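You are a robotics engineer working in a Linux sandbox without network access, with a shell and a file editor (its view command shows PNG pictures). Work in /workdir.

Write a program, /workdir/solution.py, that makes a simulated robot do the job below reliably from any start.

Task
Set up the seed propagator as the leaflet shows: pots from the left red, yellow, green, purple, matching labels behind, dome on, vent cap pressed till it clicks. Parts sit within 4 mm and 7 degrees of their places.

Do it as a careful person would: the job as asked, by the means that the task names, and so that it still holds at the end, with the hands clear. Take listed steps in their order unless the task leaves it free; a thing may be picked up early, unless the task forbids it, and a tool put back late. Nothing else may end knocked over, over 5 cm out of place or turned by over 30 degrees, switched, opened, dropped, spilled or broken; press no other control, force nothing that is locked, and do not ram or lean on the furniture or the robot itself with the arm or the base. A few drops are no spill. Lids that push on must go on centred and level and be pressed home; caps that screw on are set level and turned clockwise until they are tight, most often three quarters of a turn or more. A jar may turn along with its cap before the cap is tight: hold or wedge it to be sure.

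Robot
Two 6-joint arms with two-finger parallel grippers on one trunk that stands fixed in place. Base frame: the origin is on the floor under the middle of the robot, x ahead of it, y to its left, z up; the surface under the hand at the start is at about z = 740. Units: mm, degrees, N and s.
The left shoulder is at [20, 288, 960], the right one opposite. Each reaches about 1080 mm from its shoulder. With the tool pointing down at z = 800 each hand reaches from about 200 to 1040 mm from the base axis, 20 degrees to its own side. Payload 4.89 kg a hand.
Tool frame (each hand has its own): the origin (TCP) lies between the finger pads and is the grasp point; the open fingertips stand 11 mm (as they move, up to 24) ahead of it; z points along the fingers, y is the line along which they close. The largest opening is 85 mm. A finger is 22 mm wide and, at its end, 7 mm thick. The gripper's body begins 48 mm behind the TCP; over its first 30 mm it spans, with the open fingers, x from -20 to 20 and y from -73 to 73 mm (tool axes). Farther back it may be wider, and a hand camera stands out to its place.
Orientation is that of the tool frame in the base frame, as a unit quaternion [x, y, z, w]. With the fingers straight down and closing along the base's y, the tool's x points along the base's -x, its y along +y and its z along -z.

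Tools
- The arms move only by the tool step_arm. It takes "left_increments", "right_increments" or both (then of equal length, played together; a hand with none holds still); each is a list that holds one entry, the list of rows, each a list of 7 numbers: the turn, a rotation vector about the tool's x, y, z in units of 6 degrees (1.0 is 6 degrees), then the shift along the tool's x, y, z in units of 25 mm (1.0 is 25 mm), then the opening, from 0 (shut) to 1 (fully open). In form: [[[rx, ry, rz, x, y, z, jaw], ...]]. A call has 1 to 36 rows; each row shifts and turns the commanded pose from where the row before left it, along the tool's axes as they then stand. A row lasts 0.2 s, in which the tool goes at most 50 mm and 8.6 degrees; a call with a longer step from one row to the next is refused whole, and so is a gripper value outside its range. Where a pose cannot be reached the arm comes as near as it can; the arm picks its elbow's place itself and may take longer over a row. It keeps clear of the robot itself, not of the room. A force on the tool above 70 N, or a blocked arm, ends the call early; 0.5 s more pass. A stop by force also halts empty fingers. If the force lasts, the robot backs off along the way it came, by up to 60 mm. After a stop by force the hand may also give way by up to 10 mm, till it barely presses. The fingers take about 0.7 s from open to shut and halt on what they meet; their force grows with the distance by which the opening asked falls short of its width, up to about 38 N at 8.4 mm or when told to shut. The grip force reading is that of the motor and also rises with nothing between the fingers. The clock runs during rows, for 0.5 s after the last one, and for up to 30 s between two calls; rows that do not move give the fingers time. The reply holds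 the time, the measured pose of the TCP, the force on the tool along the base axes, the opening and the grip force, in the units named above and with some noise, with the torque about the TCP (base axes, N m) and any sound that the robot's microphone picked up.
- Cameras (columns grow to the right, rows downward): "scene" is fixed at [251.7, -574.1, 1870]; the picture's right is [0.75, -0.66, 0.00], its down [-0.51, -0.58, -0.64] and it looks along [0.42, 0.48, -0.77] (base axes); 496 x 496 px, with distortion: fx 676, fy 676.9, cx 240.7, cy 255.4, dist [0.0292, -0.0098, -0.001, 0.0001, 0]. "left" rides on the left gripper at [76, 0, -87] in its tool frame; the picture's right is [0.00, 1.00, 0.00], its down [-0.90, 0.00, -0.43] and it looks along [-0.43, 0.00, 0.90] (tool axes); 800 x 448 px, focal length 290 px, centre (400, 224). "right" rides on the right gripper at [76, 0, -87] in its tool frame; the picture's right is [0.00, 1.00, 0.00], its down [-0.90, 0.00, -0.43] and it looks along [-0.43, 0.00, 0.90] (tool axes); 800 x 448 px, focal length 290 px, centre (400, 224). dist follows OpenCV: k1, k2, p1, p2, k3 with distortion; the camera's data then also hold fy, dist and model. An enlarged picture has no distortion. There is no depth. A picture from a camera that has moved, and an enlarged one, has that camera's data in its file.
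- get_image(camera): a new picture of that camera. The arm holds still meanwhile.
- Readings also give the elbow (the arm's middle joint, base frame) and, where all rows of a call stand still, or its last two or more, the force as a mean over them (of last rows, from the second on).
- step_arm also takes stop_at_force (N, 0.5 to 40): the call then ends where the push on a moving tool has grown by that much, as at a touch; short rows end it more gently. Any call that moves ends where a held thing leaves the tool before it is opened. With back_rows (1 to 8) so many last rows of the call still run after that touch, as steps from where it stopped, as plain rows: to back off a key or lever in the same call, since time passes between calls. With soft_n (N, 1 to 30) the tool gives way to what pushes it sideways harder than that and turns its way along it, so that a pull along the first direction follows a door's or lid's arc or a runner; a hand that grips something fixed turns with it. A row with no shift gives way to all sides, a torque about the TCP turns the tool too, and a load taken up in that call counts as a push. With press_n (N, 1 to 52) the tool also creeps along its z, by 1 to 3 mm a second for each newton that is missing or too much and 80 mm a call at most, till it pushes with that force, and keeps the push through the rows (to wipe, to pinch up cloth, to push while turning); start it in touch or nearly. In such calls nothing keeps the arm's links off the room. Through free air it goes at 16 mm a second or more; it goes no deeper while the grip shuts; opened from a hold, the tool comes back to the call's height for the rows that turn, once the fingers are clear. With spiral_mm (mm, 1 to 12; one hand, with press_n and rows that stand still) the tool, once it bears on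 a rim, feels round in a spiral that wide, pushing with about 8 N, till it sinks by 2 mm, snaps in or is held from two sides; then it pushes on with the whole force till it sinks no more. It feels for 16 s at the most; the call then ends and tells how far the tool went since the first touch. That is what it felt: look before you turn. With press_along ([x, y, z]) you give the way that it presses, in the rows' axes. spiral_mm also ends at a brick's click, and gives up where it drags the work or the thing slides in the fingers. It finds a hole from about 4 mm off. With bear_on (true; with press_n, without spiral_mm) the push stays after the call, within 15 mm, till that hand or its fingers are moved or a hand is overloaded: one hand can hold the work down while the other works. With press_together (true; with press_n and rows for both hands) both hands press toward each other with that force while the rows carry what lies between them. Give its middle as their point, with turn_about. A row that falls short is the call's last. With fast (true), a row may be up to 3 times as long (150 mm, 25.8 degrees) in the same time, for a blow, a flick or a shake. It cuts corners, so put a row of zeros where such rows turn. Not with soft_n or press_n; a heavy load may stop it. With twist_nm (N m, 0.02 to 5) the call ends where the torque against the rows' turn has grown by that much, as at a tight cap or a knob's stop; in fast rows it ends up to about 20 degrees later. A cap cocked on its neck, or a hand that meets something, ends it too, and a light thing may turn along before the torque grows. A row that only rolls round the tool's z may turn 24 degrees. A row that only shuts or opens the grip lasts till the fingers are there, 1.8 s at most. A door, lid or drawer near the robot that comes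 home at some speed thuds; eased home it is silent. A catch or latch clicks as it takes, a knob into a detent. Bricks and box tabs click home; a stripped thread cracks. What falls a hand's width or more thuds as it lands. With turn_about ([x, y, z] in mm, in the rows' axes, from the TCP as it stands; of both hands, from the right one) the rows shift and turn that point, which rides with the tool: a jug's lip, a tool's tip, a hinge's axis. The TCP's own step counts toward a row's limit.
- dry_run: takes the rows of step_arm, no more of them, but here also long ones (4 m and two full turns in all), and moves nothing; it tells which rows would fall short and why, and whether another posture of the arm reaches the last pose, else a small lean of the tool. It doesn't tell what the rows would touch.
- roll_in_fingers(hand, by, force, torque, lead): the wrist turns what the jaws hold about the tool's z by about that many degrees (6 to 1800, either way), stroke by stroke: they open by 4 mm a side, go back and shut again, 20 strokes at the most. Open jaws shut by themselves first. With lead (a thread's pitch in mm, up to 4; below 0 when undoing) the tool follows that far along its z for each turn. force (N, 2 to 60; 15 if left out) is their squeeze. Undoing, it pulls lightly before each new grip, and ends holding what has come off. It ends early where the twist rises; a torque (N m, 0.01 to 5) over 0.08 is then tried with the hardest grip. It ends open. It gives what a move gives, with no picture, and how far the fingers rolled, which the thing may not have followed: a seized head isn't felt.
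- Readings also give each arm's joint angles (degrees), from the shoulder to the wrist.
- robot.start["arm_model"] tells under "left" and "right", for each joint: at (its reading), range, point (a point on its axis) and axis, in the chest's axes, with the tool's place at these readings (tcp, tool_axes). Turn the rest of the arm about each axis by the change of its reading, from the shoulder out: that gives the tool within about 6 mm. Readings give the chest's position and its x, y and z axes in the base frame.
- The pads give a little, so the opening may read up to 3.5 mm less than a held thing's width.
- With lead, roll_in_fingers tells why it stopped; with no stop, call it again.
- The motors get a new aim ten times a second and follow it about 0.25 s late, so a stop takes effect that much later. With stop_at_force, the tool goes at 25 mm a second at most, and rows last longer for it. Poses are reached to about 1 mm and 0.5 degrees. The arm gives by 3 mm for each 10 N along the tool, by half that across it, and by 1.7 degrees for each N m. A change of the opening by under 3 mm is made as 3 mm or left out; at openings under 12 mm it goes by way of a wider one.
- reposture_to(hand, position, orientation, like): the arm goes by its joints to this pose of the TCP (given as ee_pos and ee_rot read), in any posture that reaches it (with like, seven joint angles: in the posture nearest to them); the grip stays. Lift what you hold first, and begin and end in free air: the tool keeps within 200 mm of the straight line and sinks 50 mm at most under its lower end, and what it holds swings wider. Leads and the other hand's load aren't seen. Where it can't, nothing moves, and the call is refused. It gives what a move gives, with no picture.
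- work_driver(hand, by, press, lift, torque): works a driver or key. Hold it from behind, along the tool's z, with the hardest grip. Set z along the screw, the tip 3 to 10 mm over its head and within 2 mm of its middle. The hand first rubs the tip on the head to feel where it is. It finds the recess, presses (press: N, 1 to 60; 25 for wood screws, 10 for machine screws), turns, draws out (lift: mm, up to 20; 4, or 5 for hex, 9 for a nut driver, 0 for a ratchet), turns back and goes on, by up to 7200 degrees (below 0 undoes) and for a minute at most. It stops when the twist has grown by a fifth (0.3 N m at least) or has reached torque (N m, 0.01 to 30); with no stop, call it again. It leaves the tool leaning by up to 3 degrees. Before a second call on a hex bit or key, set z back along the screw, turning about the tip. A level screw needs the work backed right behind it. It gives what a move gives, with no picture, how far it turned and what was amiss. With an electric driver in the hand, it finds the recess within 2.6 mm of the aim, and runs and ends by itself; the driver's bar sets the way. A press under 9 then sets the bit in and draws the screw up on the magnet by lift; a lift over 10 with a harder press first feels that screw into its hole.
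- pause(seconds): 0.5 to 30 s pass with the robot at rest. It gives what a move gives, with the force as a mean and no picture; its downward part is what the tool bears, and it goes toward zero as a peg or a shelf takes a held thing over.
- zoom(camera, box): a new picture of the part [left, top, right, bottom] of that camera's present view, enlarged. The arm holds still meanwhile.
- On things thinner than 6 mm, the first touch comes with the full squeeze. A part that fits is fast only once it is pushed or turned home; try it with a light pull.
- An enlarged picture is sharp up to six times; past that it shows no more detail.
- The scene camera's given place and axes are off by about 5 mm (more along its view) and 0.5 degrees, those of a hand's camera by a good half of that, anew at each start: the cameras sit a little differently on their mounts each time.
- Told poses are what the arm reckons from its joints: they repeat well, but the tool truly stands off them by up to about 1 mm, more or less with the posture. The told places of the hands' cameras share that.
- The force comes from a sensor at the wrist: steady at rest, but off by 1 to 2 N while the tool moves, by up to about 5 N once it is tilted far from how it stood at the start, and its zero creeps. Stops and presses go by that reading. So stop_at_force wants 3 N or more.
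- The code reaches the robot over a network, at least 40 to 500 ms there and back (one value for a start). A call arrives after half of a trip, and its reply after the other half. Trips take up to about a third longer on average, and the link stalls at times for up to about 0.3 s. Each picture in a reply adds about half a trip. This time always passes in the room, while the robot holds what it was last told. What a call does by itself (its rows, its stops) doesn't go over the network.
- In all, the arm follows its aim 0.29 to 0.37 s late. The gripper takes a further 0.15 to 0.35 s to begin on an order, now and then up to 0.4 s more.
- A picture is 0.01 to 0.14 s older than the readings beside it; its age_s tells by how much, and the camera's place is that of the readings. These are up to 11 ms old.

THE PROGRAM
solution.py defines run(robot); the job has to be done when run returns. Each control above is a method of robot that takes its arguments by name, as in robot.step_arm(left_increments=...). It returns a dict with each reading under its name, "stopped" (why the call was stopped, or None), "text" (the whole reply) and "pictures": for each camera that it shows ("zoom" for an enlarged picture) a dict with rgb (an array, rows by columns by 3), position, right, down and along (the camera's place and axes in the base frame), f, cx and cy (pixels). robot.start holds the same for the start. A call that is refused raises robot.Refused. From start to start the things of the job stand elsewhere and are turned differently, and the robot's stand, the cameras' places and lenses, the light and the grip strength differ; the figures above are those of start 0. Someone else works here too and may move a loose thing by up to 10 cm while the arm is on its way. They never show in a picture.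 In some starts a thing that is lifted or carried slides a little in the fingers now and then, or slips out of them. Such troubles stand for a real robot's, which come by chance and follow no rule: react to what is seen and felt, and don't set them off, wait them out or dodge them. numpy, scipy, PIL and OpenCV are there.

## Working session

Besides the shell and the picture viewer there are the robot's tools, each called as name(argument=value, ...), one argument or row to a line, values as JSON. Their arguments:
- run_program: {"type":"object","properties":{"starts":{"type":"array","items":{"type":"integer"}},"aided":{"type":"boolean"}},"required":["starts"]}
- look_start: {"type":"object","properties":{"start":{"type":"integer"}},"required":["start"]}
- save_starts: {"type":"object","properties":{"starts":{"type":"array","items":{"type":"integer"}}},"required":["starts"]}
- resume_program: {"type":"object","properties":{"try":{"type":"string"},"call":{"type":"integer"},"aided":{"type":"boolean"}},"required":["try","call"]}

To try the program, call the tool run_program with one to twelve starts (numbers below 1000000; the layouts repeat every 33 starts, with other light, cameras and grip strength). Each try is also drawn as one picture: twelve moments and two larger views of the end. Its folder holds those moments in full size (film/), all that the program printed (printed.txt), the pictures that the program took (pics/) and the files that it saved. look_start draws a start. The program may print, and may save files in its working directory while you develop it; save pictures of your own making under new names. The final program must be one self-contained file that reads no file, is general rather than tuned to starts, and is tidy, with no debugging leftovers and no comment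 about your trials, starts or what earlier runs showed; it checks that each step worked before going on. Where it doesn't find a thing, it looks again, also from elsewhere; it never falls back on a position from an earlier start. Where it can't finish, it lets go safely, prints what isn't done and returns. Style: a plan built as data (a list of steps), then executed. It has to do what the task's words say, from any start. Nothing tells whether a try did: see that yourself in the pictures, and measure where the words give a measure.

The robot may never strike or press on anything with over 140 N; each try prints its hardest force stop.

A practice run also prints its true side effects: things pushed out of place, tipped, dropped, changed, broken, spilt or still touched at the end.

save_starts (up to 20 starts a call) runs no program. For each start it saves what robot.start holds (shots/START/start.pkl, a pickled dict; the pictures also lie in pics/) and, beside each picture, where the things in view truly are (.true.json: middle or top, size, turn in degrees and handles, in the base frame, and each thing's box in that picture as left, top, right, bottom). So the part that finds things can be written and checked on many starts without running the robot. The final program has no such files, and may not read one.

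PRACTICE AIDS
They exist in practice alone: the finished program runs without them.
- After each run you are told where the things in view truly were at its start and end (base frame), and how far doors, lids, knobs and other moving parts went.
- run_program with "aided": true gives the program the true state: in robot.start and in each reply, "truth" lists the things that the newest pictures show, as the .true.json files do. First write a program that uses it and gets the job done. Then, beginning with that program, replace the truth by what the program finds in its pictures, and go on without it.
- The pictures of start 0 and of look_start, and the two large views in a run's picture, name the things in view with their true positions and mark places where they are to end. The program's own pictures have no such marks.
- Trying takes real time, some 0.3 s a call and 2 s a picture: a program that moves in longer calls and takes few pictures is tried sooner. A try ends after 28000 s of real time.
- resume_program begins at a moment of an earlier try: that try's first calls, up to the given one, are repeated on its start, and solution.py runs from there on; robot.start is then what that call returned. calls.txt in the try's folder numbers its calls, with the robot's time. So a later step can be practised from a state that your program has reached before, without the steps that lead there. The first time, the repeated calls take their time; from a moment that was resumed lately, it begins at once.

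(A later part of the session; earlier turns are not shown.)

View /workdir/tmp/a.png

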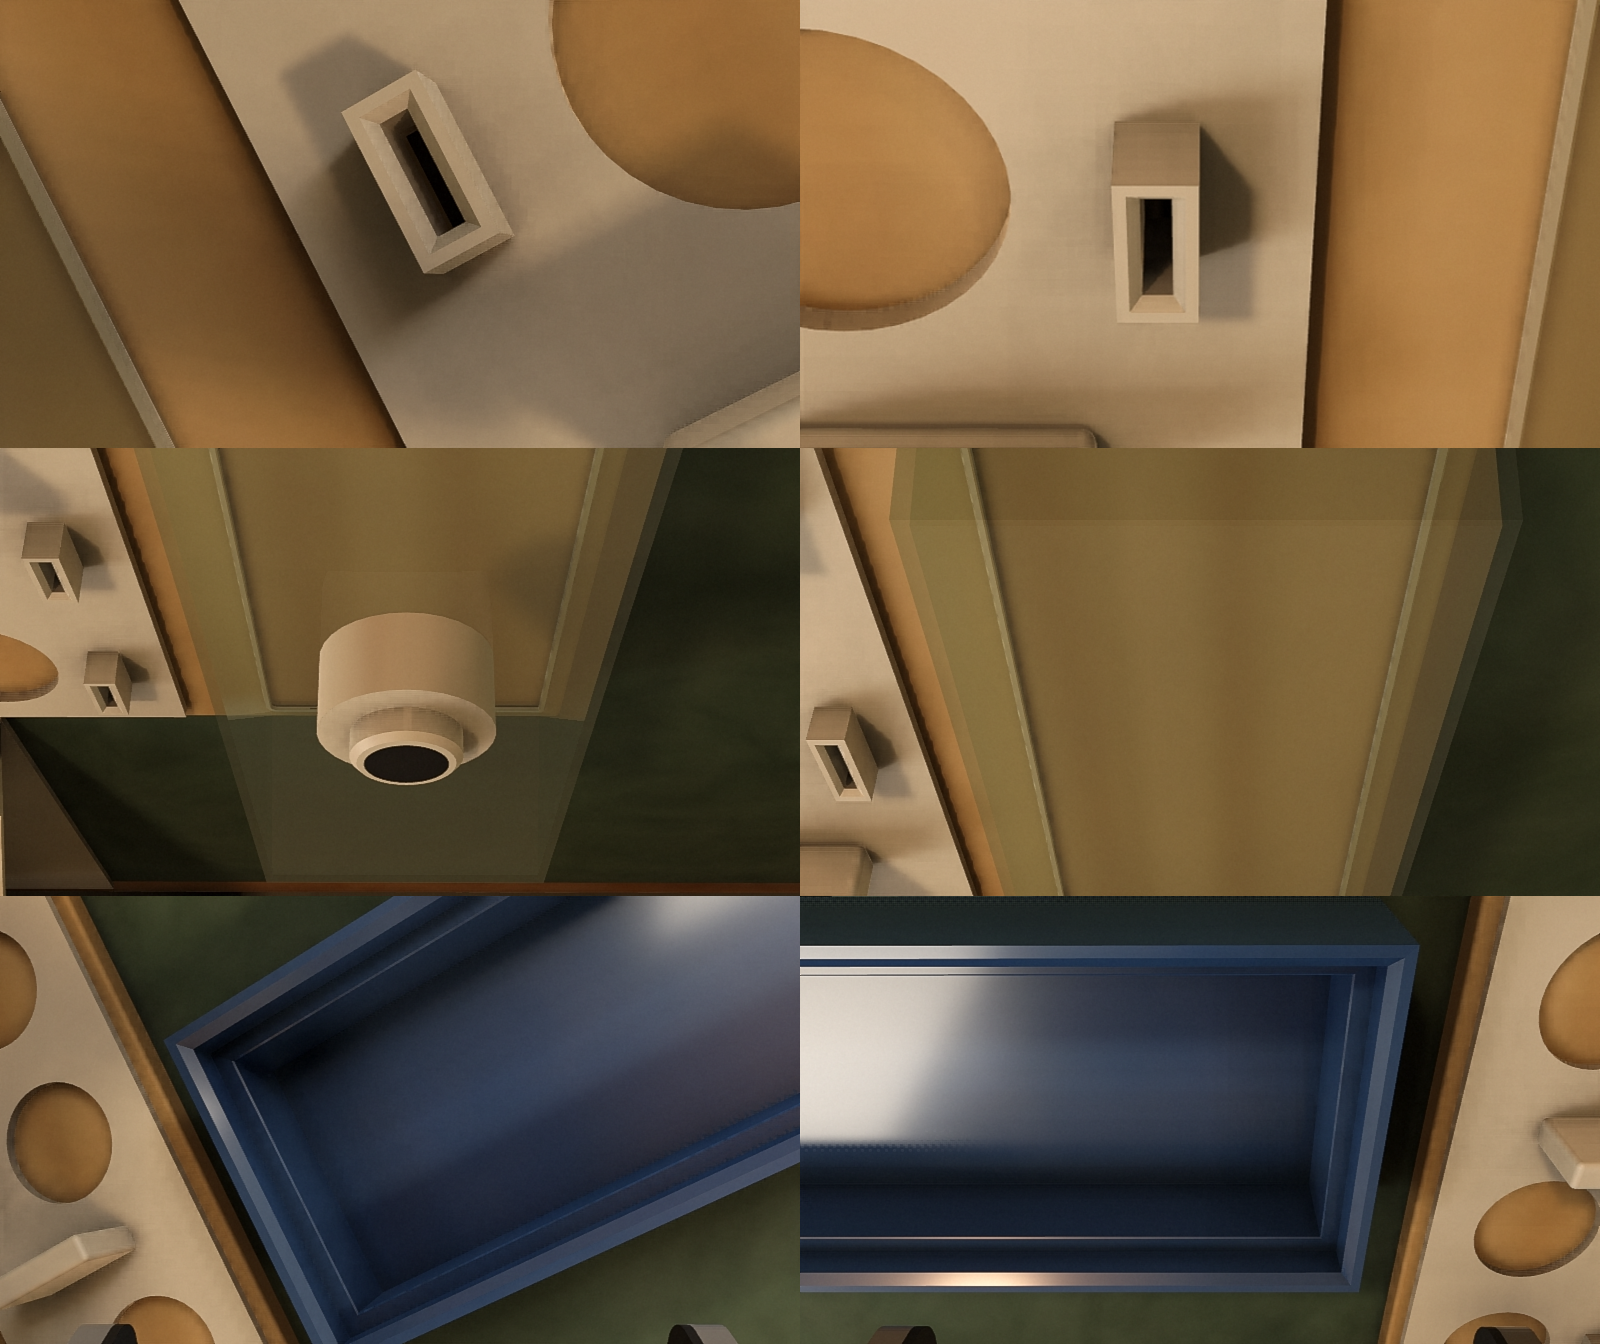

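View /workdir/tmp/b.png

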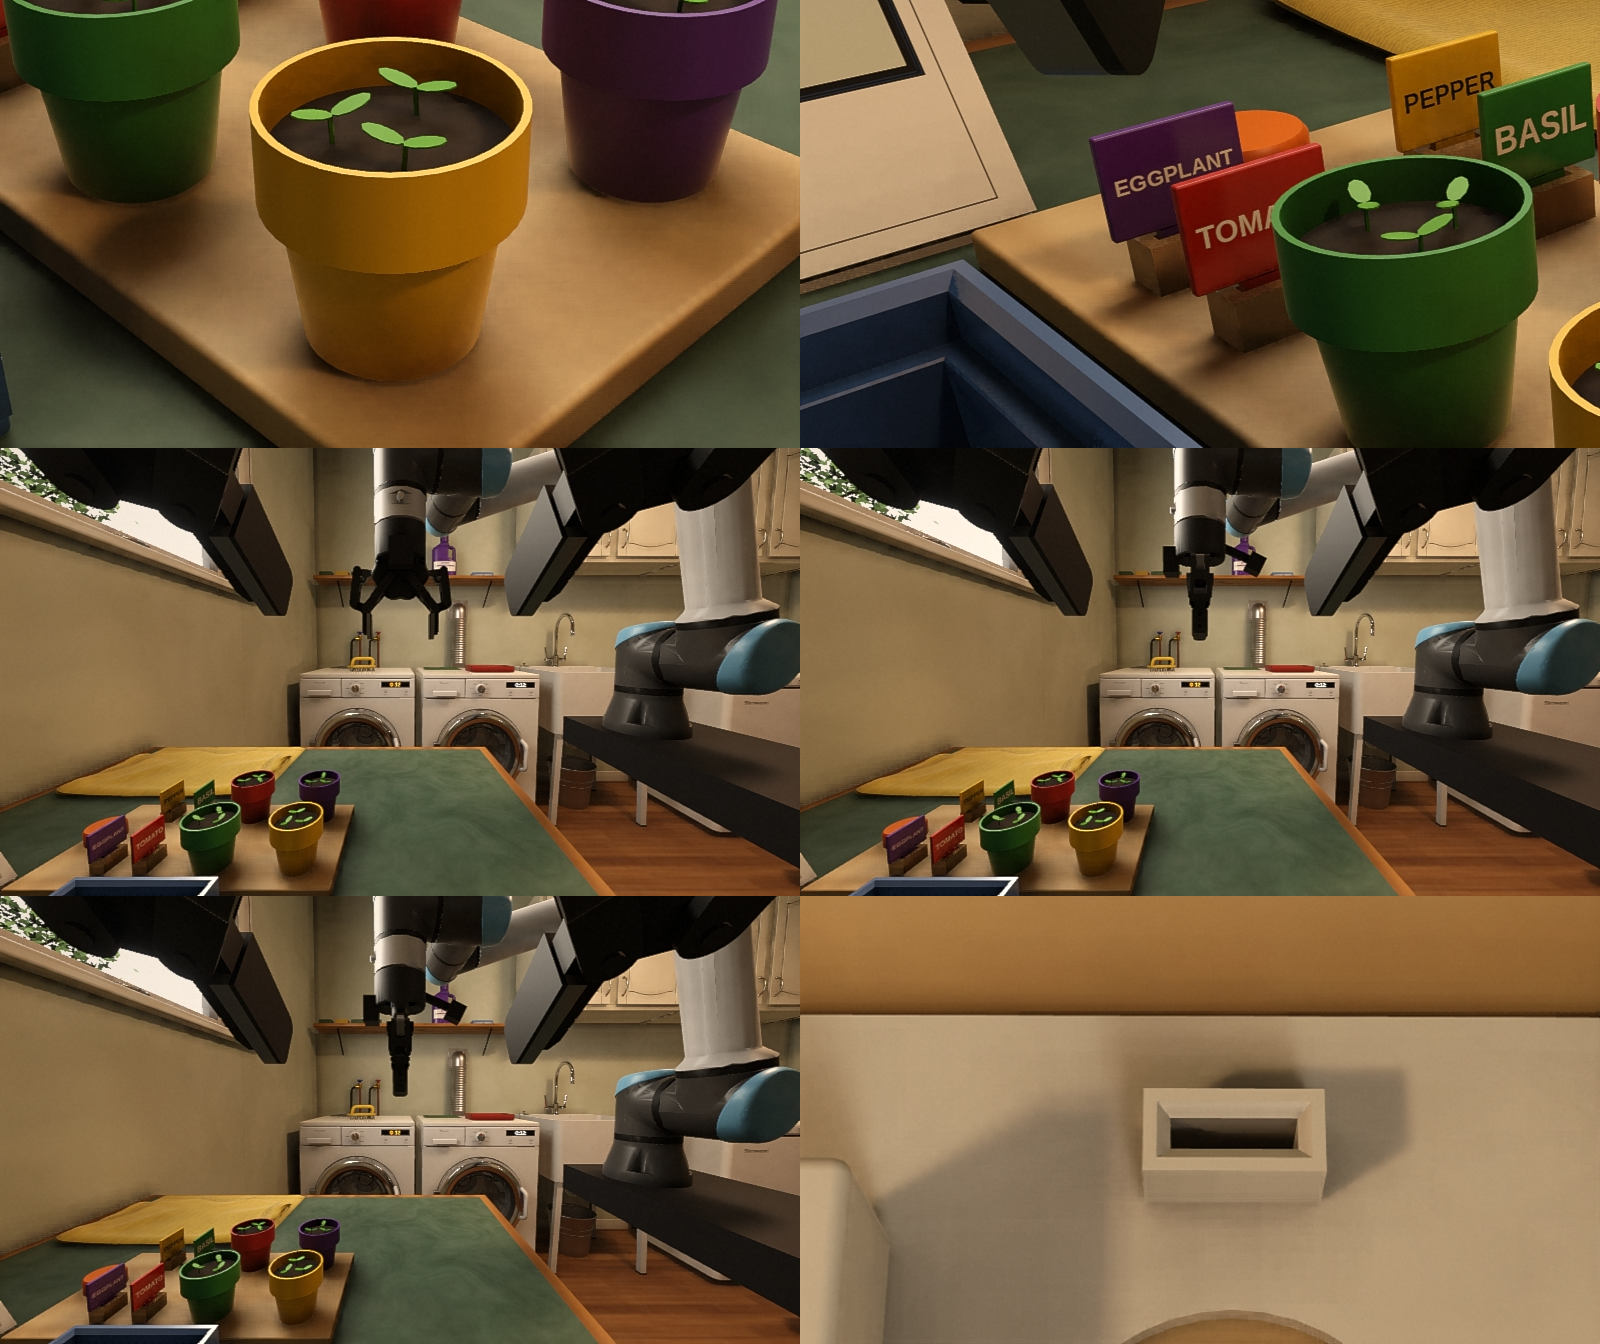

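```bash
cd /workdir; cat > ba.py <<'E'
import numpy as np, cv2, json, itertools, time
from scipy.spatial.transform import Rotation as Rot
from scipy.optimize import least_squares
def load(name):
    d=json.load(open(name+'.json')); d={k:(np.array(v) if isinstance(v,list) else v) for k,v in d.items()}
    d['rgb']=cv2.imread(name+'.png')[:,:,::-1].copy()
    d['R']=np.array([d['right'],d['down'],d['along']]).T
    u,_,v=np.linalg.svd(d['R']); d['R']=u@v
    return d
def cam(d,x):
    R=d['R']@Rot.from_rotvec(x[3:6],degrees=True).as_matrix()
    return d['position']+d['R']@x[:3],R
def rays(d,x,uv):
    c,R=cam(d,x); k=1+(x[6] if len(x)>6 else 0)/100
    v=np.c_[(uv[:,0]-d['cx'])/(d['f']*k),(uv[:,1]-d['cy'])/(d['f']*k),np.ones(len(uv))]@R.T
    return c,v/np.linalg.norm(v,axis=1,keepdims=True)
def gap(a,b,x,ua,ub):
    ca,ra=rays(a,x,ua); cb,rb=rays(b,x,ub)
    n=np.cross(ra,rb); s=np.linalg.norm(n,axis=1); n/=s[:,None]
    ta=np.einsum('ij,ij->i',np.cross(cb-ca,rb),n)/s
    return n@(cb-ca),ca+ra*ta[:,None],s
def matches(P,off=0.5):
    sift=cv2.SIFT_create(1500,contrastThreshold=0.01,enable_precise_upscale=True)
    F=[sift.detectAndCompute(cv2.cvtColor(p['rgb'],cv2.COLOR_RGB2GRAY),None) for p in P]
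    M=[]
    for i,j in itertools.combinations(range(len(P)),2):
        m=[a for a,b in cv2.BFMatcher().knnMatch(F[i][1],F[j][1],k=2) if a.distance<.8*b.distance]
        if not m: continue
        ua=np.array([F[i][0][k.queryIdx].pt for k in m])+off; ub=np.array([F[j][0][k.trainIdx].pt for k in m])+off
        g,X,s=gap(P[i],P[j],np.zeros(6),ua,ub)
        ok=(abs(g)<12)&(X[:,2]>700)&(X[:,2]<950)&(s>.1)
        if ok.sum()>5: M.append((i,j,ua[ok],ub[ok]))
    return M
if __name__=='__main__':
    import sys
    R='runs/004_start31/'
    for names in [[f'cal{i}' for i in range(6)],[f'cal{i}' for i in range(6)]+'plA trA trB trC plC'.split()]:
        P=[load(R+n) for n in names]
        for off in [0,.5]:
            M=matches(P,off); print([(i,j,len(a)) for i,j,a,b in M])
            for n in (6,7):
                f=lambda x:np.concatenate([gap(P[i],P[j],x,a,b)[0] for i,j,a,b in M])
                r=least_squares(f,np.zeros(n),loss='cauchy',f_scale=1.)
                r=least_squares(f,r.x,loss='cauchy',f_scale=.2)
                cov=np.linalg.inv(r.jac.T@r.jac)
                X=np.concatenate([gap(P[i],P[j],r.x,a,b)[1] for i,j,a,b in M])[abs(r.fun)<.3]
                h,e=np.histogram(X[:,2],np.arange(735,765,.5))
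                print(off,r.x.round(2),(np.sqrt(np.diag(cov))*.2).round(2),np.median(abs(r.fun)).round(3),(abs(r.fun)<.4).sum(),len(r.fun),[(e[k]+.25,h[k]) for k in np.argsort(-h)[:4]])
E
python3 ba.py; cat runs/004_start31/cal0.json
```

```text
[(0, 1, 19), (0, 2, 26), (0, 3, 13), (0, 4, 17), (0, 5, 25), (1, 2, 30), (1, 3, 25), (1, 4, 40), (1, 5, 24), (2, 3, 49), (2, 4, 68), (2, 5, 30), (3, 4, 24), (3, 5, 7), (4, 5, 48)]
0 [ 0.64 -1.84  6.97 -0.04 -0.24  0.06] [0.23 0.18 1.01 0.02 0.05 0.09] 0.639 189 445 [(np.float64(755.25), np.int64(5)), (np.float64(756.75), np.int64(5)), (np.float64(754.75), np.int64(4)), (np.float64(748.75), np.int64(3))]
0 [ 0.73 -2.52  9.22 -0.1  -0.26  0.1   0.64] [0.21 0.27 1.13 0.03 0.04 0.07 0.19] 0.652 186 445 [(np.float64(756.25), np.int64(4)), (np.float64(761.25), np.int64(4)), (np.float64(754.75), np.int64(4)), (np.float64(755.25), np.int64(3))]
[(0, 1, 19), (0, 2, 26), (0, 3, 13), (0, 4, 17), (0, 5, 25), (1, 2, 29), (1, 3, 25), (1, 4, 40), (1, 5, 24), (2, 3, 49), (2, 4, 69), (2, 5, 30), (3, 4, 24), (3, 5, 7), (4, 5, 49)]
0.5 [ 0.33 -1.95  6.93  0.   -0.25  0.04] [0.24 0.22 1.12 0.03 0.05 0.09] 0.654 190 446 [(np.float64(755.25), np.int64(6)), (np.float64(756.75), np.int64(6)), (np.float64(748.75), np.int64(3)), (np.float64(754.75), np.int64(3))]
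0.5 [ 0.47 -2.85  9.68 -0.08 -0.27  0.08  0.79] [0.21 0.28 1.17 0.03 0.04 0.08 0.18] 0.663 188 446 [(np.float64(756.25), np.int64(5)), (np.float64(754.25), np.int64(5)), (np.float64(755.25), np.int64(4)), (np.float64(747.25), np.int64(3))]
[(0, 1, 19), (0, 2, 26), (0, 3, 13), (0, 4, 17), (0, 5, 25), (0, 6, 22), (0, 10, 15), (1, 2, 30), (1, 3, 25), (1, 4, 40), (1, 5, 24), (1, 6, 14), (1, 10, 17), (2, 3, 49), (2, 4, 68), (2, 5, 30), (2, 6, 22), (2, 9, 7), (2, 10, 22), (3, 4, 24), (3, 5, 7), (3, 6, 8), (3, 10, 15), (4, 5, 48), (4, 6, 10), (4, 7, 11), (4, 8, 7), (4, 9, 13), (4, 10, 7), (5, 6, 9), (5, 7, 7), (5, 8, 7), (5, 9, 13), (5, 10, 7), (6, 10, 25), (7, 9, 12)]
0 [-0.21 -1.87  7.31 -0.05 -0.09 -0.12] [0.1  0.11 0.28 0.02 0.02 0.04] 1.055 248 715 [(np.float64(755.25), np.int64(7)), (np.float64(756.75), np.int64(6)), (np.float64(755.75), np.int64(4)), (np.float64(761.25), np.int64(4))]
0 [-0.14 -1.96  7.13 -0.06 -0.11 -0.09  0.17] [0.12 0.14 0.35 0.02 0.02 0.05 0.14] 1.068 249 715 [(np.float64(755.25), np.int64(6)), (np.float64(756.25), np.int64(5)), (np.float64(756.75), np.int64(5)), (np.float64(759.75), np.int64(4))]
[(0, 1, 19), (0, 2, 26), (0, 3, 13), (0, 4, 17), (0, 5, 25), (0, 6, 21), (0, 10, 15), (1, 2, 29), (1, 3, 25), (1, 4, 40), (1, 5, 24), (1, 6, 14), (1, 10, 18), (2, 3, 49), (2, 4, 69), (2, 5, 30), (2, 6, 22), (2, 9, 7), (2, 10, 22), (3, 4, 24), (3, 5, 7), (3, 6, 8), (3, 10, 15), (4, 5, 49), (4, 6, 10), (4, 7, 11), (4, 8, 7), (4, 9, 13), (4, 10, 7), (5, 6, 9), (5, 7, 7), (5, 8, 8), (5, 9, 13), (5, 10, 7), (6, 10, 25), (7, 9, 12)]
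0.5 [-0.19 -1.95  7.3   0.   -0.16 -0.07] [0.09 0.12 0.31 0.02 0.02 0.04] 1.092 252 717 [(np.float64(756.25), np.int64(7)), (np.float64(755.25), np.int64(5)), (np.float64(756.75), np.int64(5)), (np.float64(753.75), np.int64(4))]
0.5 [-0.13 -2.1   7.14 -0.01 -0.17 -0.04  0.25] [0.11 0.15 0.4  0.02 0.02 0.05 0.15] 1.036 251 717 [(np.float64(756.25), np.int64(8)), (np.float64(755.25), np.int64(5)), (np.float64(759.75), np.int64(4)), (np.float64(757.25), np.int64(4))]
{"position": [708.1, 329.6, 1036.7], "right": [0.0006, 1.0, -0.0017], "down": [0.9028, 0.0002, 0.4301], "along": [0.4301, -0.0018, -0.9028], "f": 393.9, "cx": 400.0, "cy": 264.7, "age_s": 0.04}
```

```bash
cd /workdir; cat > meas.py <<'E'
from ba import *
from scipy.ndimage import map_coordinates
def proj(d,x,P):
    c,R=cam(d,x); v=(P-c)@R; k=1+(x[6] if len(x)>6 else 0)/100
    return np.c_[d['cx']+d['f']*k*v[:,0]/v[:,2],d['cy']+d['f']*k*v[:,1]/v[:,2]]
def back(d,x,uv,z):
    c,r=rays(d,x,np.array(uv,float).reshape(-1,2)); return c+r*((z-c[2])/r[:,2])[:,None]
def tri(obs,x):
    A=np.zeros((3,3));b=np.zeros(3)
    for d,uv in obs:
        c,r=rays(d,x,np.array([uv],float)); M=np.eye(3)-r.T@r; A+=M;b+=M@c
    return np.linalg.solve(A,b)
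def seg(a,b,n=12):
    a=np.array(a,float);b=np.array(b,float);t=(np.arange(n)+.5)/n*.9+.05
    return np.c_[a+t[:,None]*(b-a),np.tile((b-a)/np.linalg.norm(b-a),(n,1))]
def rect(x,y,hx,hy,z,nx=12,ny=6):
    return np.vstack([seg([x-hx,y+s*hy,z],[x+hx,y+s*hy,z],nx) for s in(-1,1)]+[seg([x+s*hx,y-hy,z],[x+s*hx,y+hy,z],ny) for s in(-1,1)])
def circ(x,y,z,r,n=32):
    a=np.arange(n)*2*np.pi/n
    return np.c_[x+r*np.cos(a),y+r*np.sin(a),np.full(n,z),-np.sin(a),np.cos(a),np.zeros(n)]
def place(E,x,y,z,yaw):
    R=Rot.from_euler('z',yaw,degrees=True).as_matrix()
    return np.c_[E[:,:3]@R.T+[x,y,z],E[:,3:]@R.T]
def search(d,x,E,L):
    uv=proj(d,x,E[:,:3]); t=proj(d,x,E[:,:3]+.1*E[:,3:])-uv; t/=np.linalg.norm(t,axis=1,keepdims=True); n=np.c_[-t[:,1],t[:,0]]
    s=np.arange(-L-1,L+1.01,.5)
    if 'g' not in d: d['g']=cv2.GaussianBlur(d['rgb'].astype(np.float32),(0,0),.7)
    pr=0
    for k in(-2,-1,0,1,2):
        q=(uv[:,None]+k*t[:,None]+s[None,:,None]*n[:,None]-.5).astype(np.float32)
        pr=pr+cv2.remap(d['g'],q[...,0],q[...,1],cv2.INTER_LINEAR)/5
    g=np.linalg.norm(pr[:,2:]-pr[:,:-2],axis=2); s=s[1:-1]
    k=g[:,1:-1].argmax(1)+1; i=np.arange(len(k)); a,b,c=g[i,k-1],g[i,k],g[i,k+1]
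    ok=(b>=a)&(b>=c)&(b>5)&(uv[:,0]>8)&(uv[:,0]<792)&(uv[:,1]>8)&(uv[:,1]<440)
    o=s[k]+.25*(a-c)/np.minimum(a-2*b+c,-1e-6)
    return ok,uv+n*o[:,None],n
def fit(pics,model,p0,free,Ls,x0,xfree=True,sc=.4):
    p=dict(p0); x=np.array(x0,float)
    for L in Ls:
        E=model(p); S=[search(d,x,E,L) for d in pics]
        def f(v):
            q=dict(p); q.update(zip(free,v)); xx=v[len(free):] if xfree else x; E=model(q)
            return np.concatenate([np.einsum('ij,ij->i',proj(d,xx,E[ok,:3])-m[ok],n[ok]) for d,(ok,m,n) in zip(pics,S)])
        r=least_squares(f,np.r_[[p[k] for k in free],x if xfree else []],loss='cauchy',f_scale=max(sc,L/6))
        p.update(zip(free,r.x))
        if xfree: x=r.x[len(free):]
    sd=np.sqrt(np.diag(np.linalg.pinv(r.jac.T@r.jac)))*.4
    print({k:(round(float(p[k]),2),round(float(s),2)) for k,s in zip(free,sd)},x.round(2),sd[len(free):].round(2),'med',np.median(abs(r.fun)).round(2),len(r.fun))
    return p,x
def draw(d,x,E):
    im=d['rgb'][:,:,::-1].copy()
    for u in proj(d,x,E[:,:3]):
        if abs(u).max()<2000: cv2.circle(im,tuple(((u-.5)*16).astype(int).tolist()),14,(255,0,255),-1,cv2.LINE_AA,4)
    return im
def mont(ims,out,cols=2):
    while len(ims)%cols: ims.append(np.zeros_like(ims[0]))
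    cv2.imwrite(out,np.vstack([np.hstack(ims[i:i+cols]) for i in range(0,len(ims),cols)]))
E
cat > m1.py <<'E'
from meas import *
R='runs/004_start31/'
x=np.array([0,-1.9,7.2,0,-.2,0])
d=load('runs/003_start31/plate')
f=lambda u,v:(800-u,448-v)
for nm,pts,z in [('h3',[(380,286),(446,286),(413,252),(413,319)],755),('h4',[(378,394),(451,394),(414,352),(414,435)],755),('h2',[(383,170),(440,170),(412,145),(412,196)],755),('h1',[(385,102),(437,102),(411,81),(411,123)],755),('corner',[(345,71),(455,70)],755),('handle',[(368,204),(431,204),(431,217)],786),('sock',[(345,266),(361,266),(345,296),(361,296)],767)]:
    print(nm,(back(d,x,[f(*p) for p in pts],z)-[817,376,752]).round(1).tolist())
E
python3 m1.py
```

```text
h3 [[-46.6, 11.9, 3.0], [-46.6, -34.4, 3.0], [-22.4, -11.6, 3.0], [-68.4, -11.0, 3.0]]
h4 [[-112.7, 11.7, 3.0], [-112.8, -34.2, 3.0], [-88.7, -11.3, 3.0], [-134.4, -10.6, 3.0]]
h2 [[44.3, 11.5, 3.0], [44.4, -34.3, 3.0], [67.5, -12.1, 3.0], [21.8, -11.5, 3.0]]
h1 [[110.9, 10.9, 3.0], [111.1, -34.7, 3.0], [134.1, -12.1, 3.0], [89.1, -11.6, 3.0]]
corner [[145.4, 48.1, 3.0], [147.0, -52.7, 3.0]]
handle [[2.8, 19.8, 34.0], [2.9, -23.2, 34.0], [-6.5, -22.9, 34.0]]
sock [[-35.3, 35.6, 15.0], [-35.2, 24.6, 15.0], [-55.1, 34.4, 15.0], [-55.1, 23.8, 15.0]]
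```

```bash
cd /workdir; cat > m2.py <<'E'
from meas import *
R='runs/004_start31/'
x=np.array([0,-1.9,7.2,0,-.2,0])
pics=[load(R+n) for n in [f'cal{i}' for i in range(6)]+'plA soA knA trA trB soB trC plC soC knC doC'.split()]
def plate(p):
    E=[rect(0,0,p['hx'],p['hy'],0,30,10)]
    for s in(-1,1):
        for k in('a','b'):
            E+=[circ(s*p[k],p['yh'],0,p['r']),rect(s*p[k],p['ys'],p['sx'],p['sy'],p['zs'],5,3)]
    return place(np.vstack(E),p['x'],p['y'],p['z'],p['yaw'])
p=dict(x=817,y=376,z=755,yaw=0,hx=145,hy=50,a=45,b=111,yh=-11,r=23,ys=30,sx=10,sy=4.5,zs=12)
p,x=fit(pics,plate,p,['x','y','z','yaw','yh','ys'],[8,6,4],x)
p,x=fit(pics,plate,p,list(p),[4,3,2,2],x)
p,x=fit(pics,plate,p,[k for k in p if k!='hx'],[2,2],np.r_[x,0])
E=plate(p)
mont([draw(pics[i],x,E) for i in (0,2,6,7,11,14)],'tmp/a.png')
E
python3 m2.py
```

```text
{'x': (816.18, 0.02), 'y': (374.9, 0.01), 'z': (756.05, 0.05), 'yaw': (-0.15, 0.01), 'yh': (-10.02, 0.02), 'ys': (31.75, 0.03)} [-0.27 -2.2   7.29 -0.03 -0.15  0.05] [0.04 0.06 0.06 0.01 0.01 0.01] med 0.26 2193
{'x': (816.14, 0.02), 'y': (374.87, 0.01), 'z': (755.99, 0.05), 'yaw': (-0.14, 0.01), 'hx': (144.99, 0.04), 'hy': (50.05, 0.01), 'a': (44.98, 0.02), 'b': (110.93, 0.03), 'yh': (-10.02, 0.02), 'r': (23.0, 0.01), 'ys': (31.81, 0.02), 'sx': (10.45, 0.02), 'sy': (4.14, 0.01), 'zs': (12.09, 0.05)} [-0.41 -2.48  7.39 -0.08 -0.13  0.05] [0.04 0.06 0.06 0.01 0.01 0.01] med 0.16 2176
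{'x': (816.16, 0.02), 'y': (374.88, 0.01), 'z': (755.99, 0.05), 'yaw': (-0.15, 0.01), 'hy': (50.05, 0.01), 'a': (44.99, 0.02), 'b': (110.95, 0.03), 'yh': (-10.01, 0.02), 'r': (23.0, 0.01), 'ys': (31.81, 0.02), 'sx': (10.47, 0.02), 'sy': (4.14, 0.01), 'zs': (12.06, 0.04)} [-0.39 -2.46  7.75 -0.08 -0.13  0.06 -0.14] [0.04 0.06 0.16 0.01 0.01 0.01 0.06] med 0.16 2178
```

View /workdir/tmp/a.png

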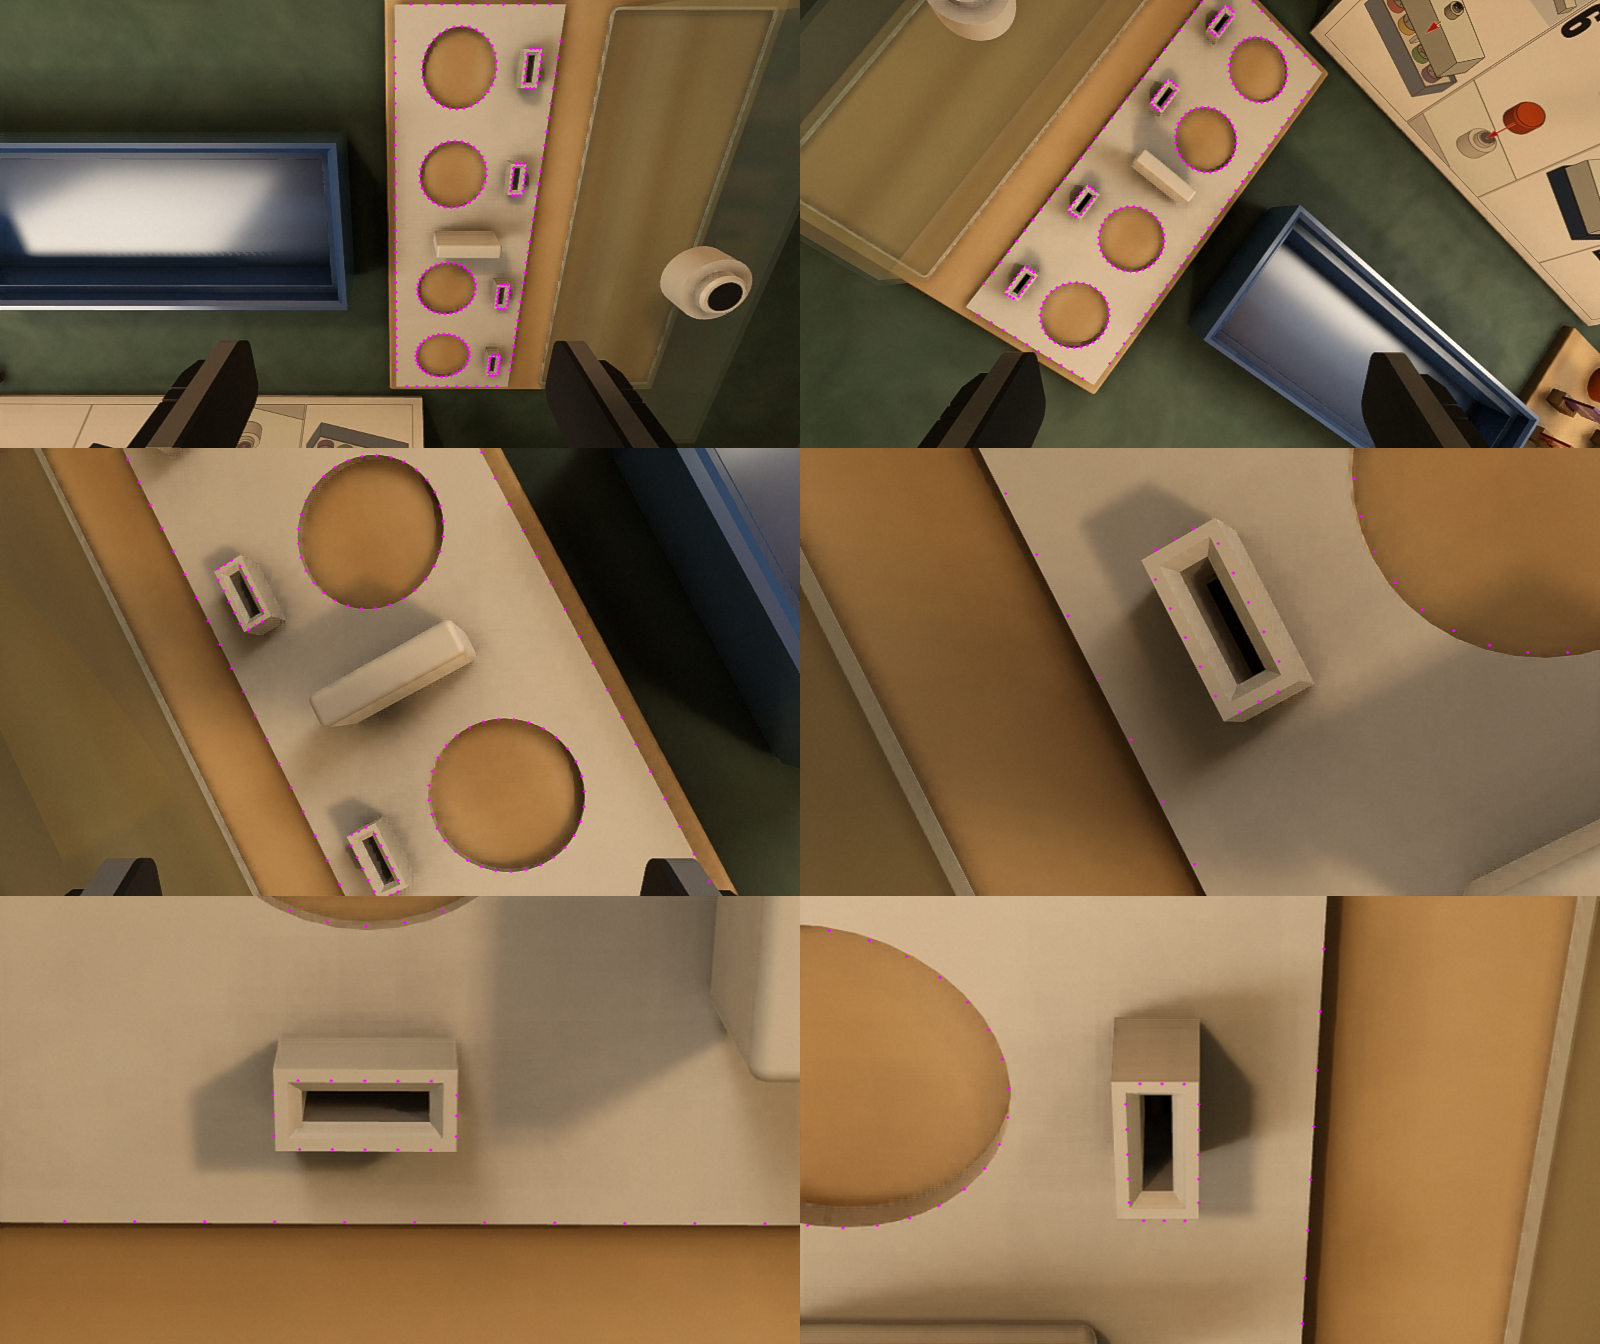

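```bash
cd /workdir; cat > m3.py <<'E'
from meas import *
R='runs/004_start31/'
x=np.array([-0.41,-2.48,7.39,-0.08,-0.13,0.05])
L=lambda s:[load(R+n) for n in s.split()]
cal=[f'cal{i}' for i in range(6)]
O=np.array([816.14,374.87,752])
# socket
soB,soC,soA,knC,knA,trA,trC,trB,potC,labC,plA,doC=L('soB soC soA knC knA trA trC trB potC labC plA doC')
print('sock top',(back(soB,x,[(275,173),(456,173),(275,255),(456,255),(289,186),(443,186),(289,241),(443,241)],768)-O).round(1).tolist())
print('slot',(back(soB,x,[(303,196),(429,196),(303,226),(429,226)],765.5)-O).round(1).tolist())
pics=L(' '.join(cal)+' plA trA trB trC plC')
tr=lambda p:place(rect(0,0,p['hx'],p['hy'],0,30,12),p['x'],p['y'],p['z'],p['yaw'])
p=dict(x=801,y=139,z=792,yaw=-90,hx=152,hy=57)
p,_=fit(pics,tr,p,['x','y','z','yaw','hy'],[3,2,2],x,False)
T=np.array([p['x'],p['y'],740])
print('trC',[(back(trC,x,[uv],z)[0]-T).round(1).tolist() for uv,z in [((618,50),792),((604,63),792),((558,396),792),((545,377),792)]])
print('ledge',tri([(trA,(358,418)),(trC,(521,341))],x)-T, tri([(trA,(234,165)),(trC,(556,79))],x)-T)
kn=lambda p:np.vstack([circ(p['x'],p['y'],p['z'],p['r']),circ(p['x'],p['y'],p['z'],p['r2']),circ(p['x'],p['y'],p['z3'],p['r3'])])
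q=dict(x=816.1,y=503,z=845,r=8,r2=10,z3=836,r3=16.5)
q,_=fit(L('knA knC cal0 cal1 cal3 cal4'),kn,q,list(q),[8,5,3,2],x,False)
mont([draw(d,x,np.vstack([tr(p),kn(q)])) for d in (trC,trB,knA,knC)],'tmp/a.png')
E
python3 m3.py
```

```text
sock top [[55.2, 26.2, 16.0], [34.8, 26.2, 16.0], [55.5, 36.0, 16.0], [34.7, 36.0, 16.0], [53.7, 27.7, 16.0], [36.2, 27.7, 16.0], [53.8, 34.3, 16.0], [36.2, 34.3, 16.0]]
slot [[52.3, 29.7, 13.5], [37.8, 29.7, 13.5], [52.3, 33.4, 13.5], [37.8, 33.4, 13.5]]
{'x': (800.74, 0.03), 'y': (139.07, 0.02), 'z': (791.81, 0.04), 'yaw': (-90.13, 0.02), 'hy': (57.1, 0.02)} [-0.41 -2.48  7.39 -0.08 -0.13  0.05] [] med 0.21 428
trC [[-56.6, 151.6, 52.0], [-53.5, 148.8, 52.0], [57.0, 151.4, 52.0], [48.5, 146.1, 52.0]]
ledge [-34.87148633 112.87960084 131.54271661] [ 16.10480131 153.06155563  -9.21602419]
{'x': (816.19, 0.01), 'y': (503.0, 0.01), 'z': (845.34, 0.03), 'r': (8.9, 0.01), 'r2': (8.9, 0.01), 'z3': (838.14, 0.04), 'r3': (18.95, 0.02)} [-0.41 -2.48  7.39 -0.08 -0.13  0.05] [] med 0.31 367
```

View /workdir/tmp/a.png

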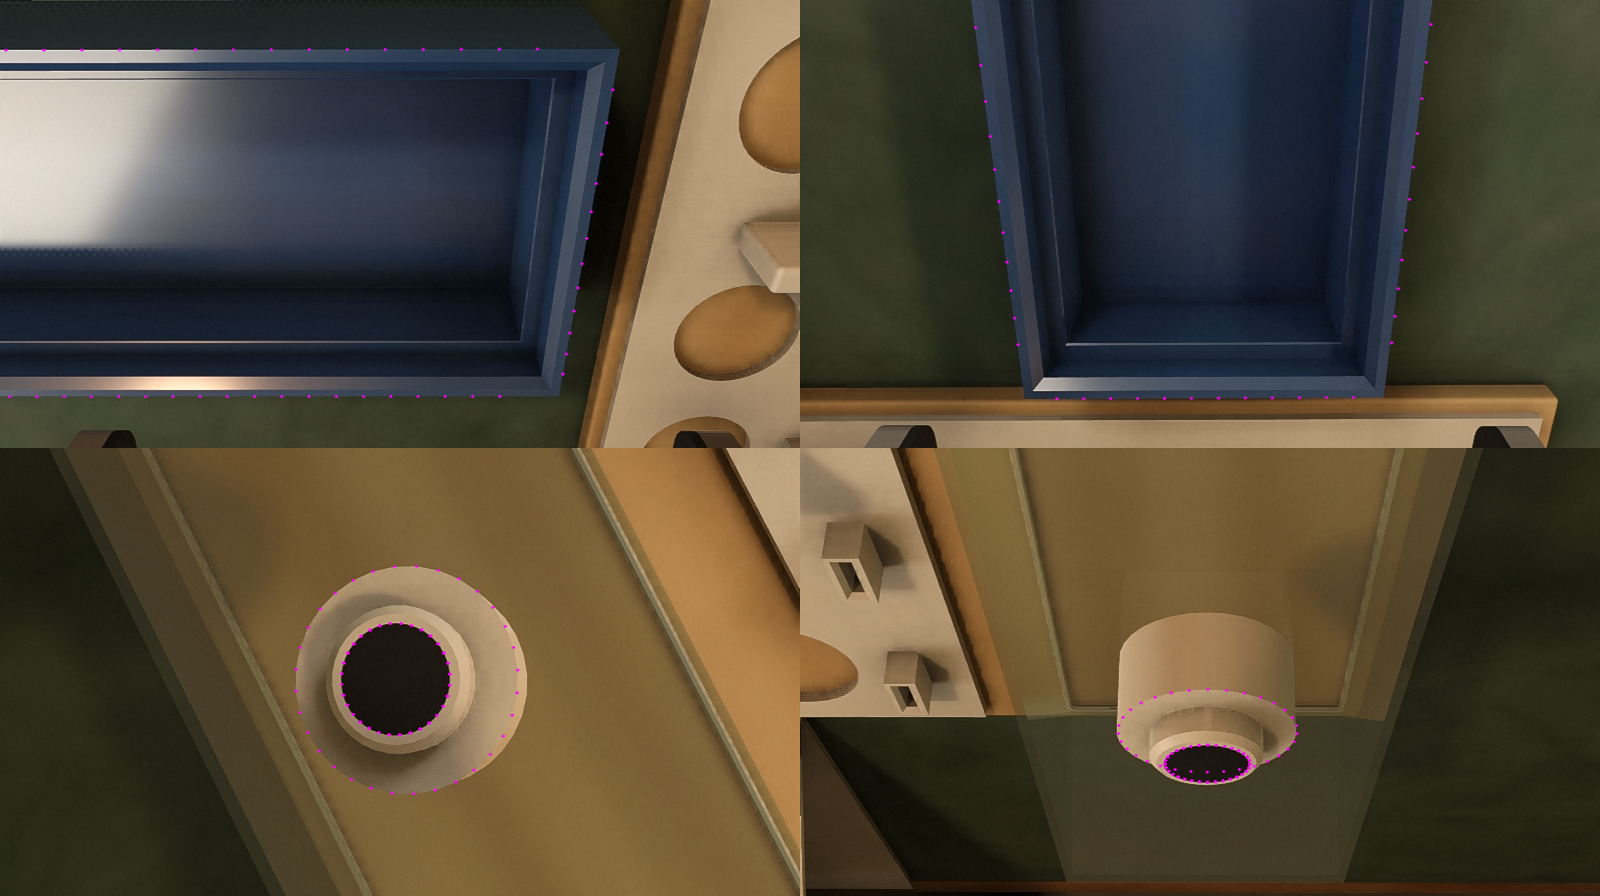

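```bash
cd /workdir; cat > m4.py <<'E'
from meas import *
R='runs/004_start31/'
x=np.array([-0.41,-2.48,7.39,-0.08,-0.13,0.05])
L=lambda s:[load(R+n) for n in s.split()]
soB,soC,soA,knC,knA,trA,trC,trB,potC,labC,plA,doC,plC,c0,c2=L('soB soC soA knC knA trA trC trB potC labC plA doC plC cal0 cal2')
T=np.array([800.74,139.07,740])
print('ledge',(tri([(trB,(266,345)),(trC,(554,79))],x)-T).round(1), (tri([(trB,(543,343)),(trC,(521,341))],x)-T).round(1), (tri([(trB,(266,345)),(trC,(521,341))],x)-T).round(1), (tri([(trB,(543,343)),(trC,(554,79))],x)-T).round(1))
print('chamfer',(tri([(trB,(245,376)),(trC,(545,377))],x)-T).round(1),(tri([(trB,(245,376)),(trC,(588,70))],x)-T).round(1))
def onplane(d,uv,n,o):
    c,r=rays(d,x,np.array([uv],float)); return (c+r[0]*((o-c@n)/(r[0]@n))).round(1)
print('knob bottom',onplane(knC,(407,165),np.array([1,0,0]),816.19-19))
print('neck',onplane(knC,(349,303),np.array([1,0,0]),816.19)-[0,503,0])
for z in (818,):
  print('dome top corners',(back(doC,x,[(90,71),(110,71),(703,71),(722,71)],z)-[816.19,503,0]).round(1))
print('dome base',(back(knC,x,[(270,262),(543,260),(228,270),(585,272)],752)-[816.19,503,0]).round(1))
print('dome base',(back(c0,x,[(614,11),(775,11),(546,381)],752)-[816.19,503,0]).round(1))
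pot=lambda p:np.vstack([circ(p['x'],p['y'],p['z'],p['r']),circ(p['x'],p['y'],p['z'],p['r2'])])
q=dict(x=703.8,y=-77.5,z=804,r=26,r2=24.2)
q,_=fit([potC],pot,q,['x','y','z','r2'],[6,3,2,2],x,False)
u=np.array([1,-1,0])/2**.5; o=np.array([q['x'],q['y'],0])
f=lambda u,v:(800-u,448-v)
for nm,uv,r in [('collar bottom',f(390,273),26),('foot',f(390,379),19)]:
    print(nm,onplane(potC,uv,u,o@u-r))
for uv in [f(287,255),f(497,255),f(301,325),f(484,325)]:
    P=onplane(potC,uv,u,o@u); print('side',P[2],np.linalg.norm((P-o)[:2]))
for uv in [f(290,139),f(434,102),f(311,240),f(327,237)]:
    print('lab',onplane(labC,uv,np.array([1,0,0]),899-1.2-1.5))
h=[tri([(plA,a),(plC,b)],x) for a,b in []]
mont([draw(potC,x,pot(q)),plC['rgb'][:,:,::-1].copy(),c0['rgb'][:,:,::-1].copy(),plA['rgb'][:,:,::-1].copy()],'tmp/a.png')
# gripper boxes
g=load(R+'gripB')
for uv in [(363,99),(378,99),(363,129),(378,129),(452,98),(467,108),(457,128),(443,118),(376,80),(421,80),(392,191),(407,191),(380,112),(385,120)]:
    print(uv,onplane(g,f(*uv),np.array([0,1,0]),-215)-[600,0,1000])
E
python3 m4.py
```

```text
ledge [ 28.5 175.3 -58.8] [-25.6 111.4 114. ] [ 45.9 140.4  36.9] [-45.  140.1  38. ]
chamfer [ 51.8 146.7  47.7] [ 23.7 177.3 -29.4]
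knob bottom [797.2 502.8 820.3]
neck [816.2 -12.4 842.3]
dome top corners [[-139.4  -46.   818. ]
 [-139.4  -43.   818. ]
 [-139.3   43.3  818. ]
 [-139.3   46.1  818. ]]
dome base [[147.8 -49.1 752. ]
 [146.1  48.7 752. ]
 [153.9 -65.  752. ]
 [155.1  65.  752. ]]
dome base [[-141.9  -47.4  752. ]
 [-141.7   48.2  752. ]
 [ 142.2  -43.1  752. ]]
{'x': (703.66, 0.14), 'y': (-77.93, 0.14), 'z': (805.21, 0.11), 'r2': (24.35, 0.03)} [-0.41 -2.48  7.39 -0.08 -0.13  0.05] [] med 0.12 64
collar bottom [685.5 -59.4 785.4]
foot [690.6 -64.1 755.1]
side 770.4 20.698630594518463
side 770.1 20.737829358489023
side 752.8 18.71873174353032
side 752.5 18.61650916152617
lab [896.3 -59.1 796. ]
lab [896.3 -97.4 795.6]
lab [896.3 -58.5 769.3]
lab [896.3 -62.6 768.7]
(363, 99) [  49.3 -215.   118.9]
(378, 99) [  28.1 -215.   118.9]
(363, 129) [  49.8 -215.    77.5]
(378, 129) [  28.4 -215.    77.5]
(452, 98) [ -76.4 -215.   120.3]
(467, 108) [ -97.8 -215.   106.5]
(457, 128) [ -84.  -215.    78.8]
(443, 118) [ -63.9 -215.    92.7]
(376, 80) [  30.8 -215.   144.9]
(421, 80) [ -32.5 -215.   144.9]
(392, 191) [   8.8 -215.   -10.3]
(407, 191) [ -12.8 -215.   -10.3]
(380, 112) [  25.4 -215.   101. ]
(385, 120) [  18.4 -215.    90. ]
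```

View /workdir/tmp/a.png

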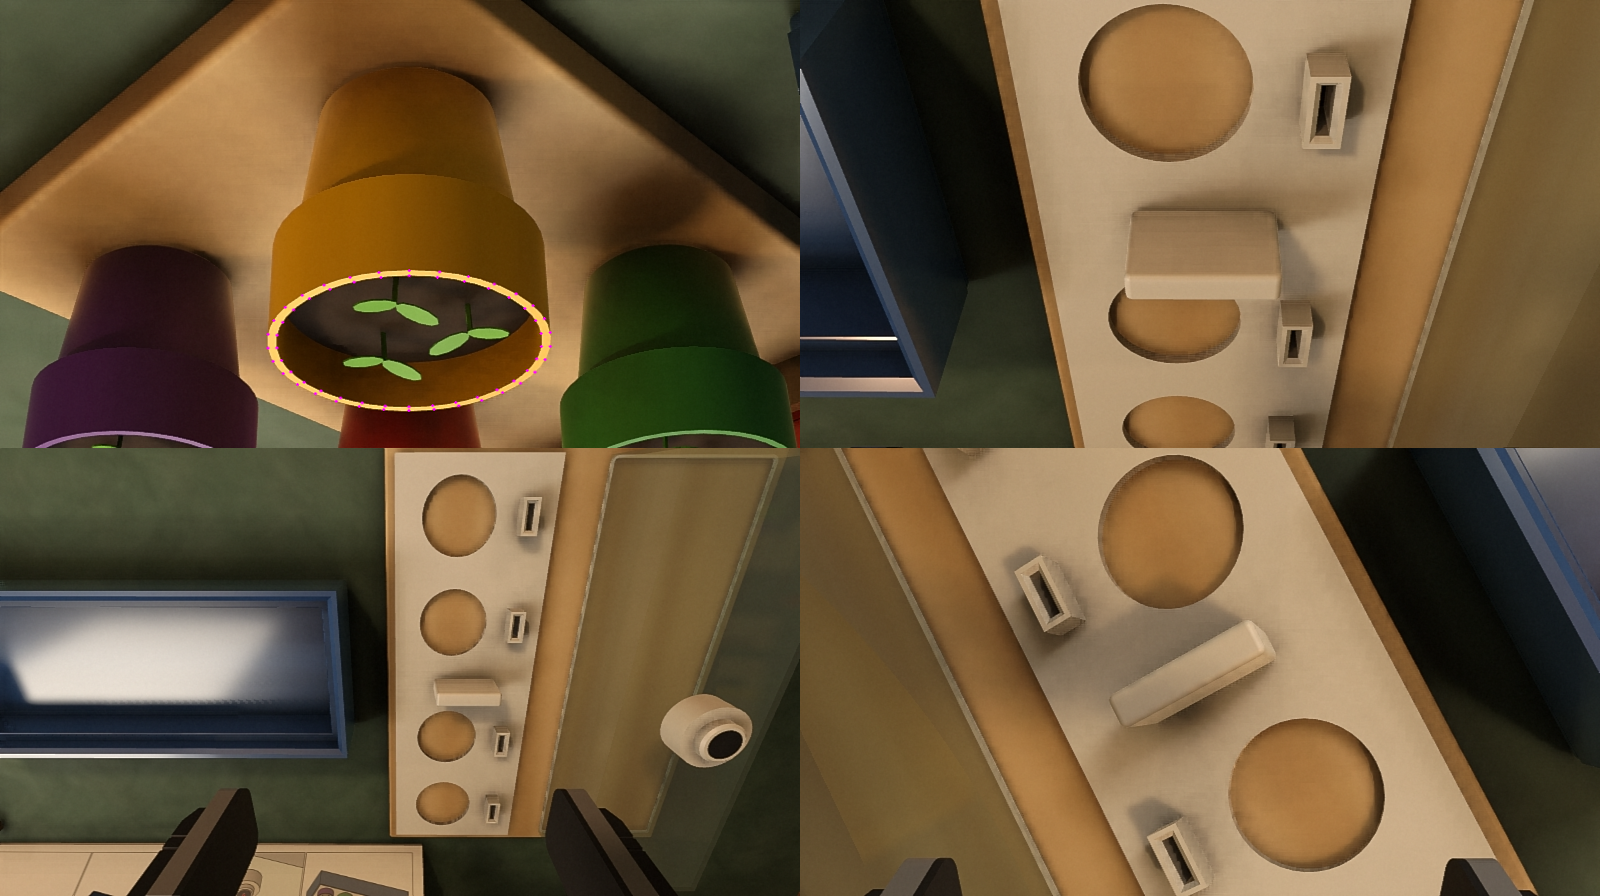

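```bash
cd /workdir; python3 - <<'E'
import cv2,numpy as np,json
ims=[]
for i in range(33):
    im=cv2.imread(f'shots/{i}/pics/000_right.png')
    T=[t for t in json.load(open(f'shots/{i}/pics/000_right.true.json'))['things'] if 'pot' in t['name'] and 'plate' not in t['name']]
    b=np.mean([t['box'] for t in T],0); cx=int((b[0]+b[2])/2)+30; cy=int((b[1]+b[3])/2)+20
    p=cv2.copyMakeBorder(im,200,200,200,200,0)[cy+200-90:cy+200+90,cx+200-130:cx+200+130]
    p=p.copy(); cv2.putText(p,str(i),(3,15),0,.5,(255,255,255),1); ims.append(p)
ims+= [np.zeros_like(ims[0])]*3
cv2.imwrite('tmp/a.png',np.vstack([np.hstack(ims[i:i+6]) for i in range(0,36,6)]))
E
```

```text
Traceback (most recent call last):
  File "<stdin>", line 6, in <module>
KeyError: 'box'
```

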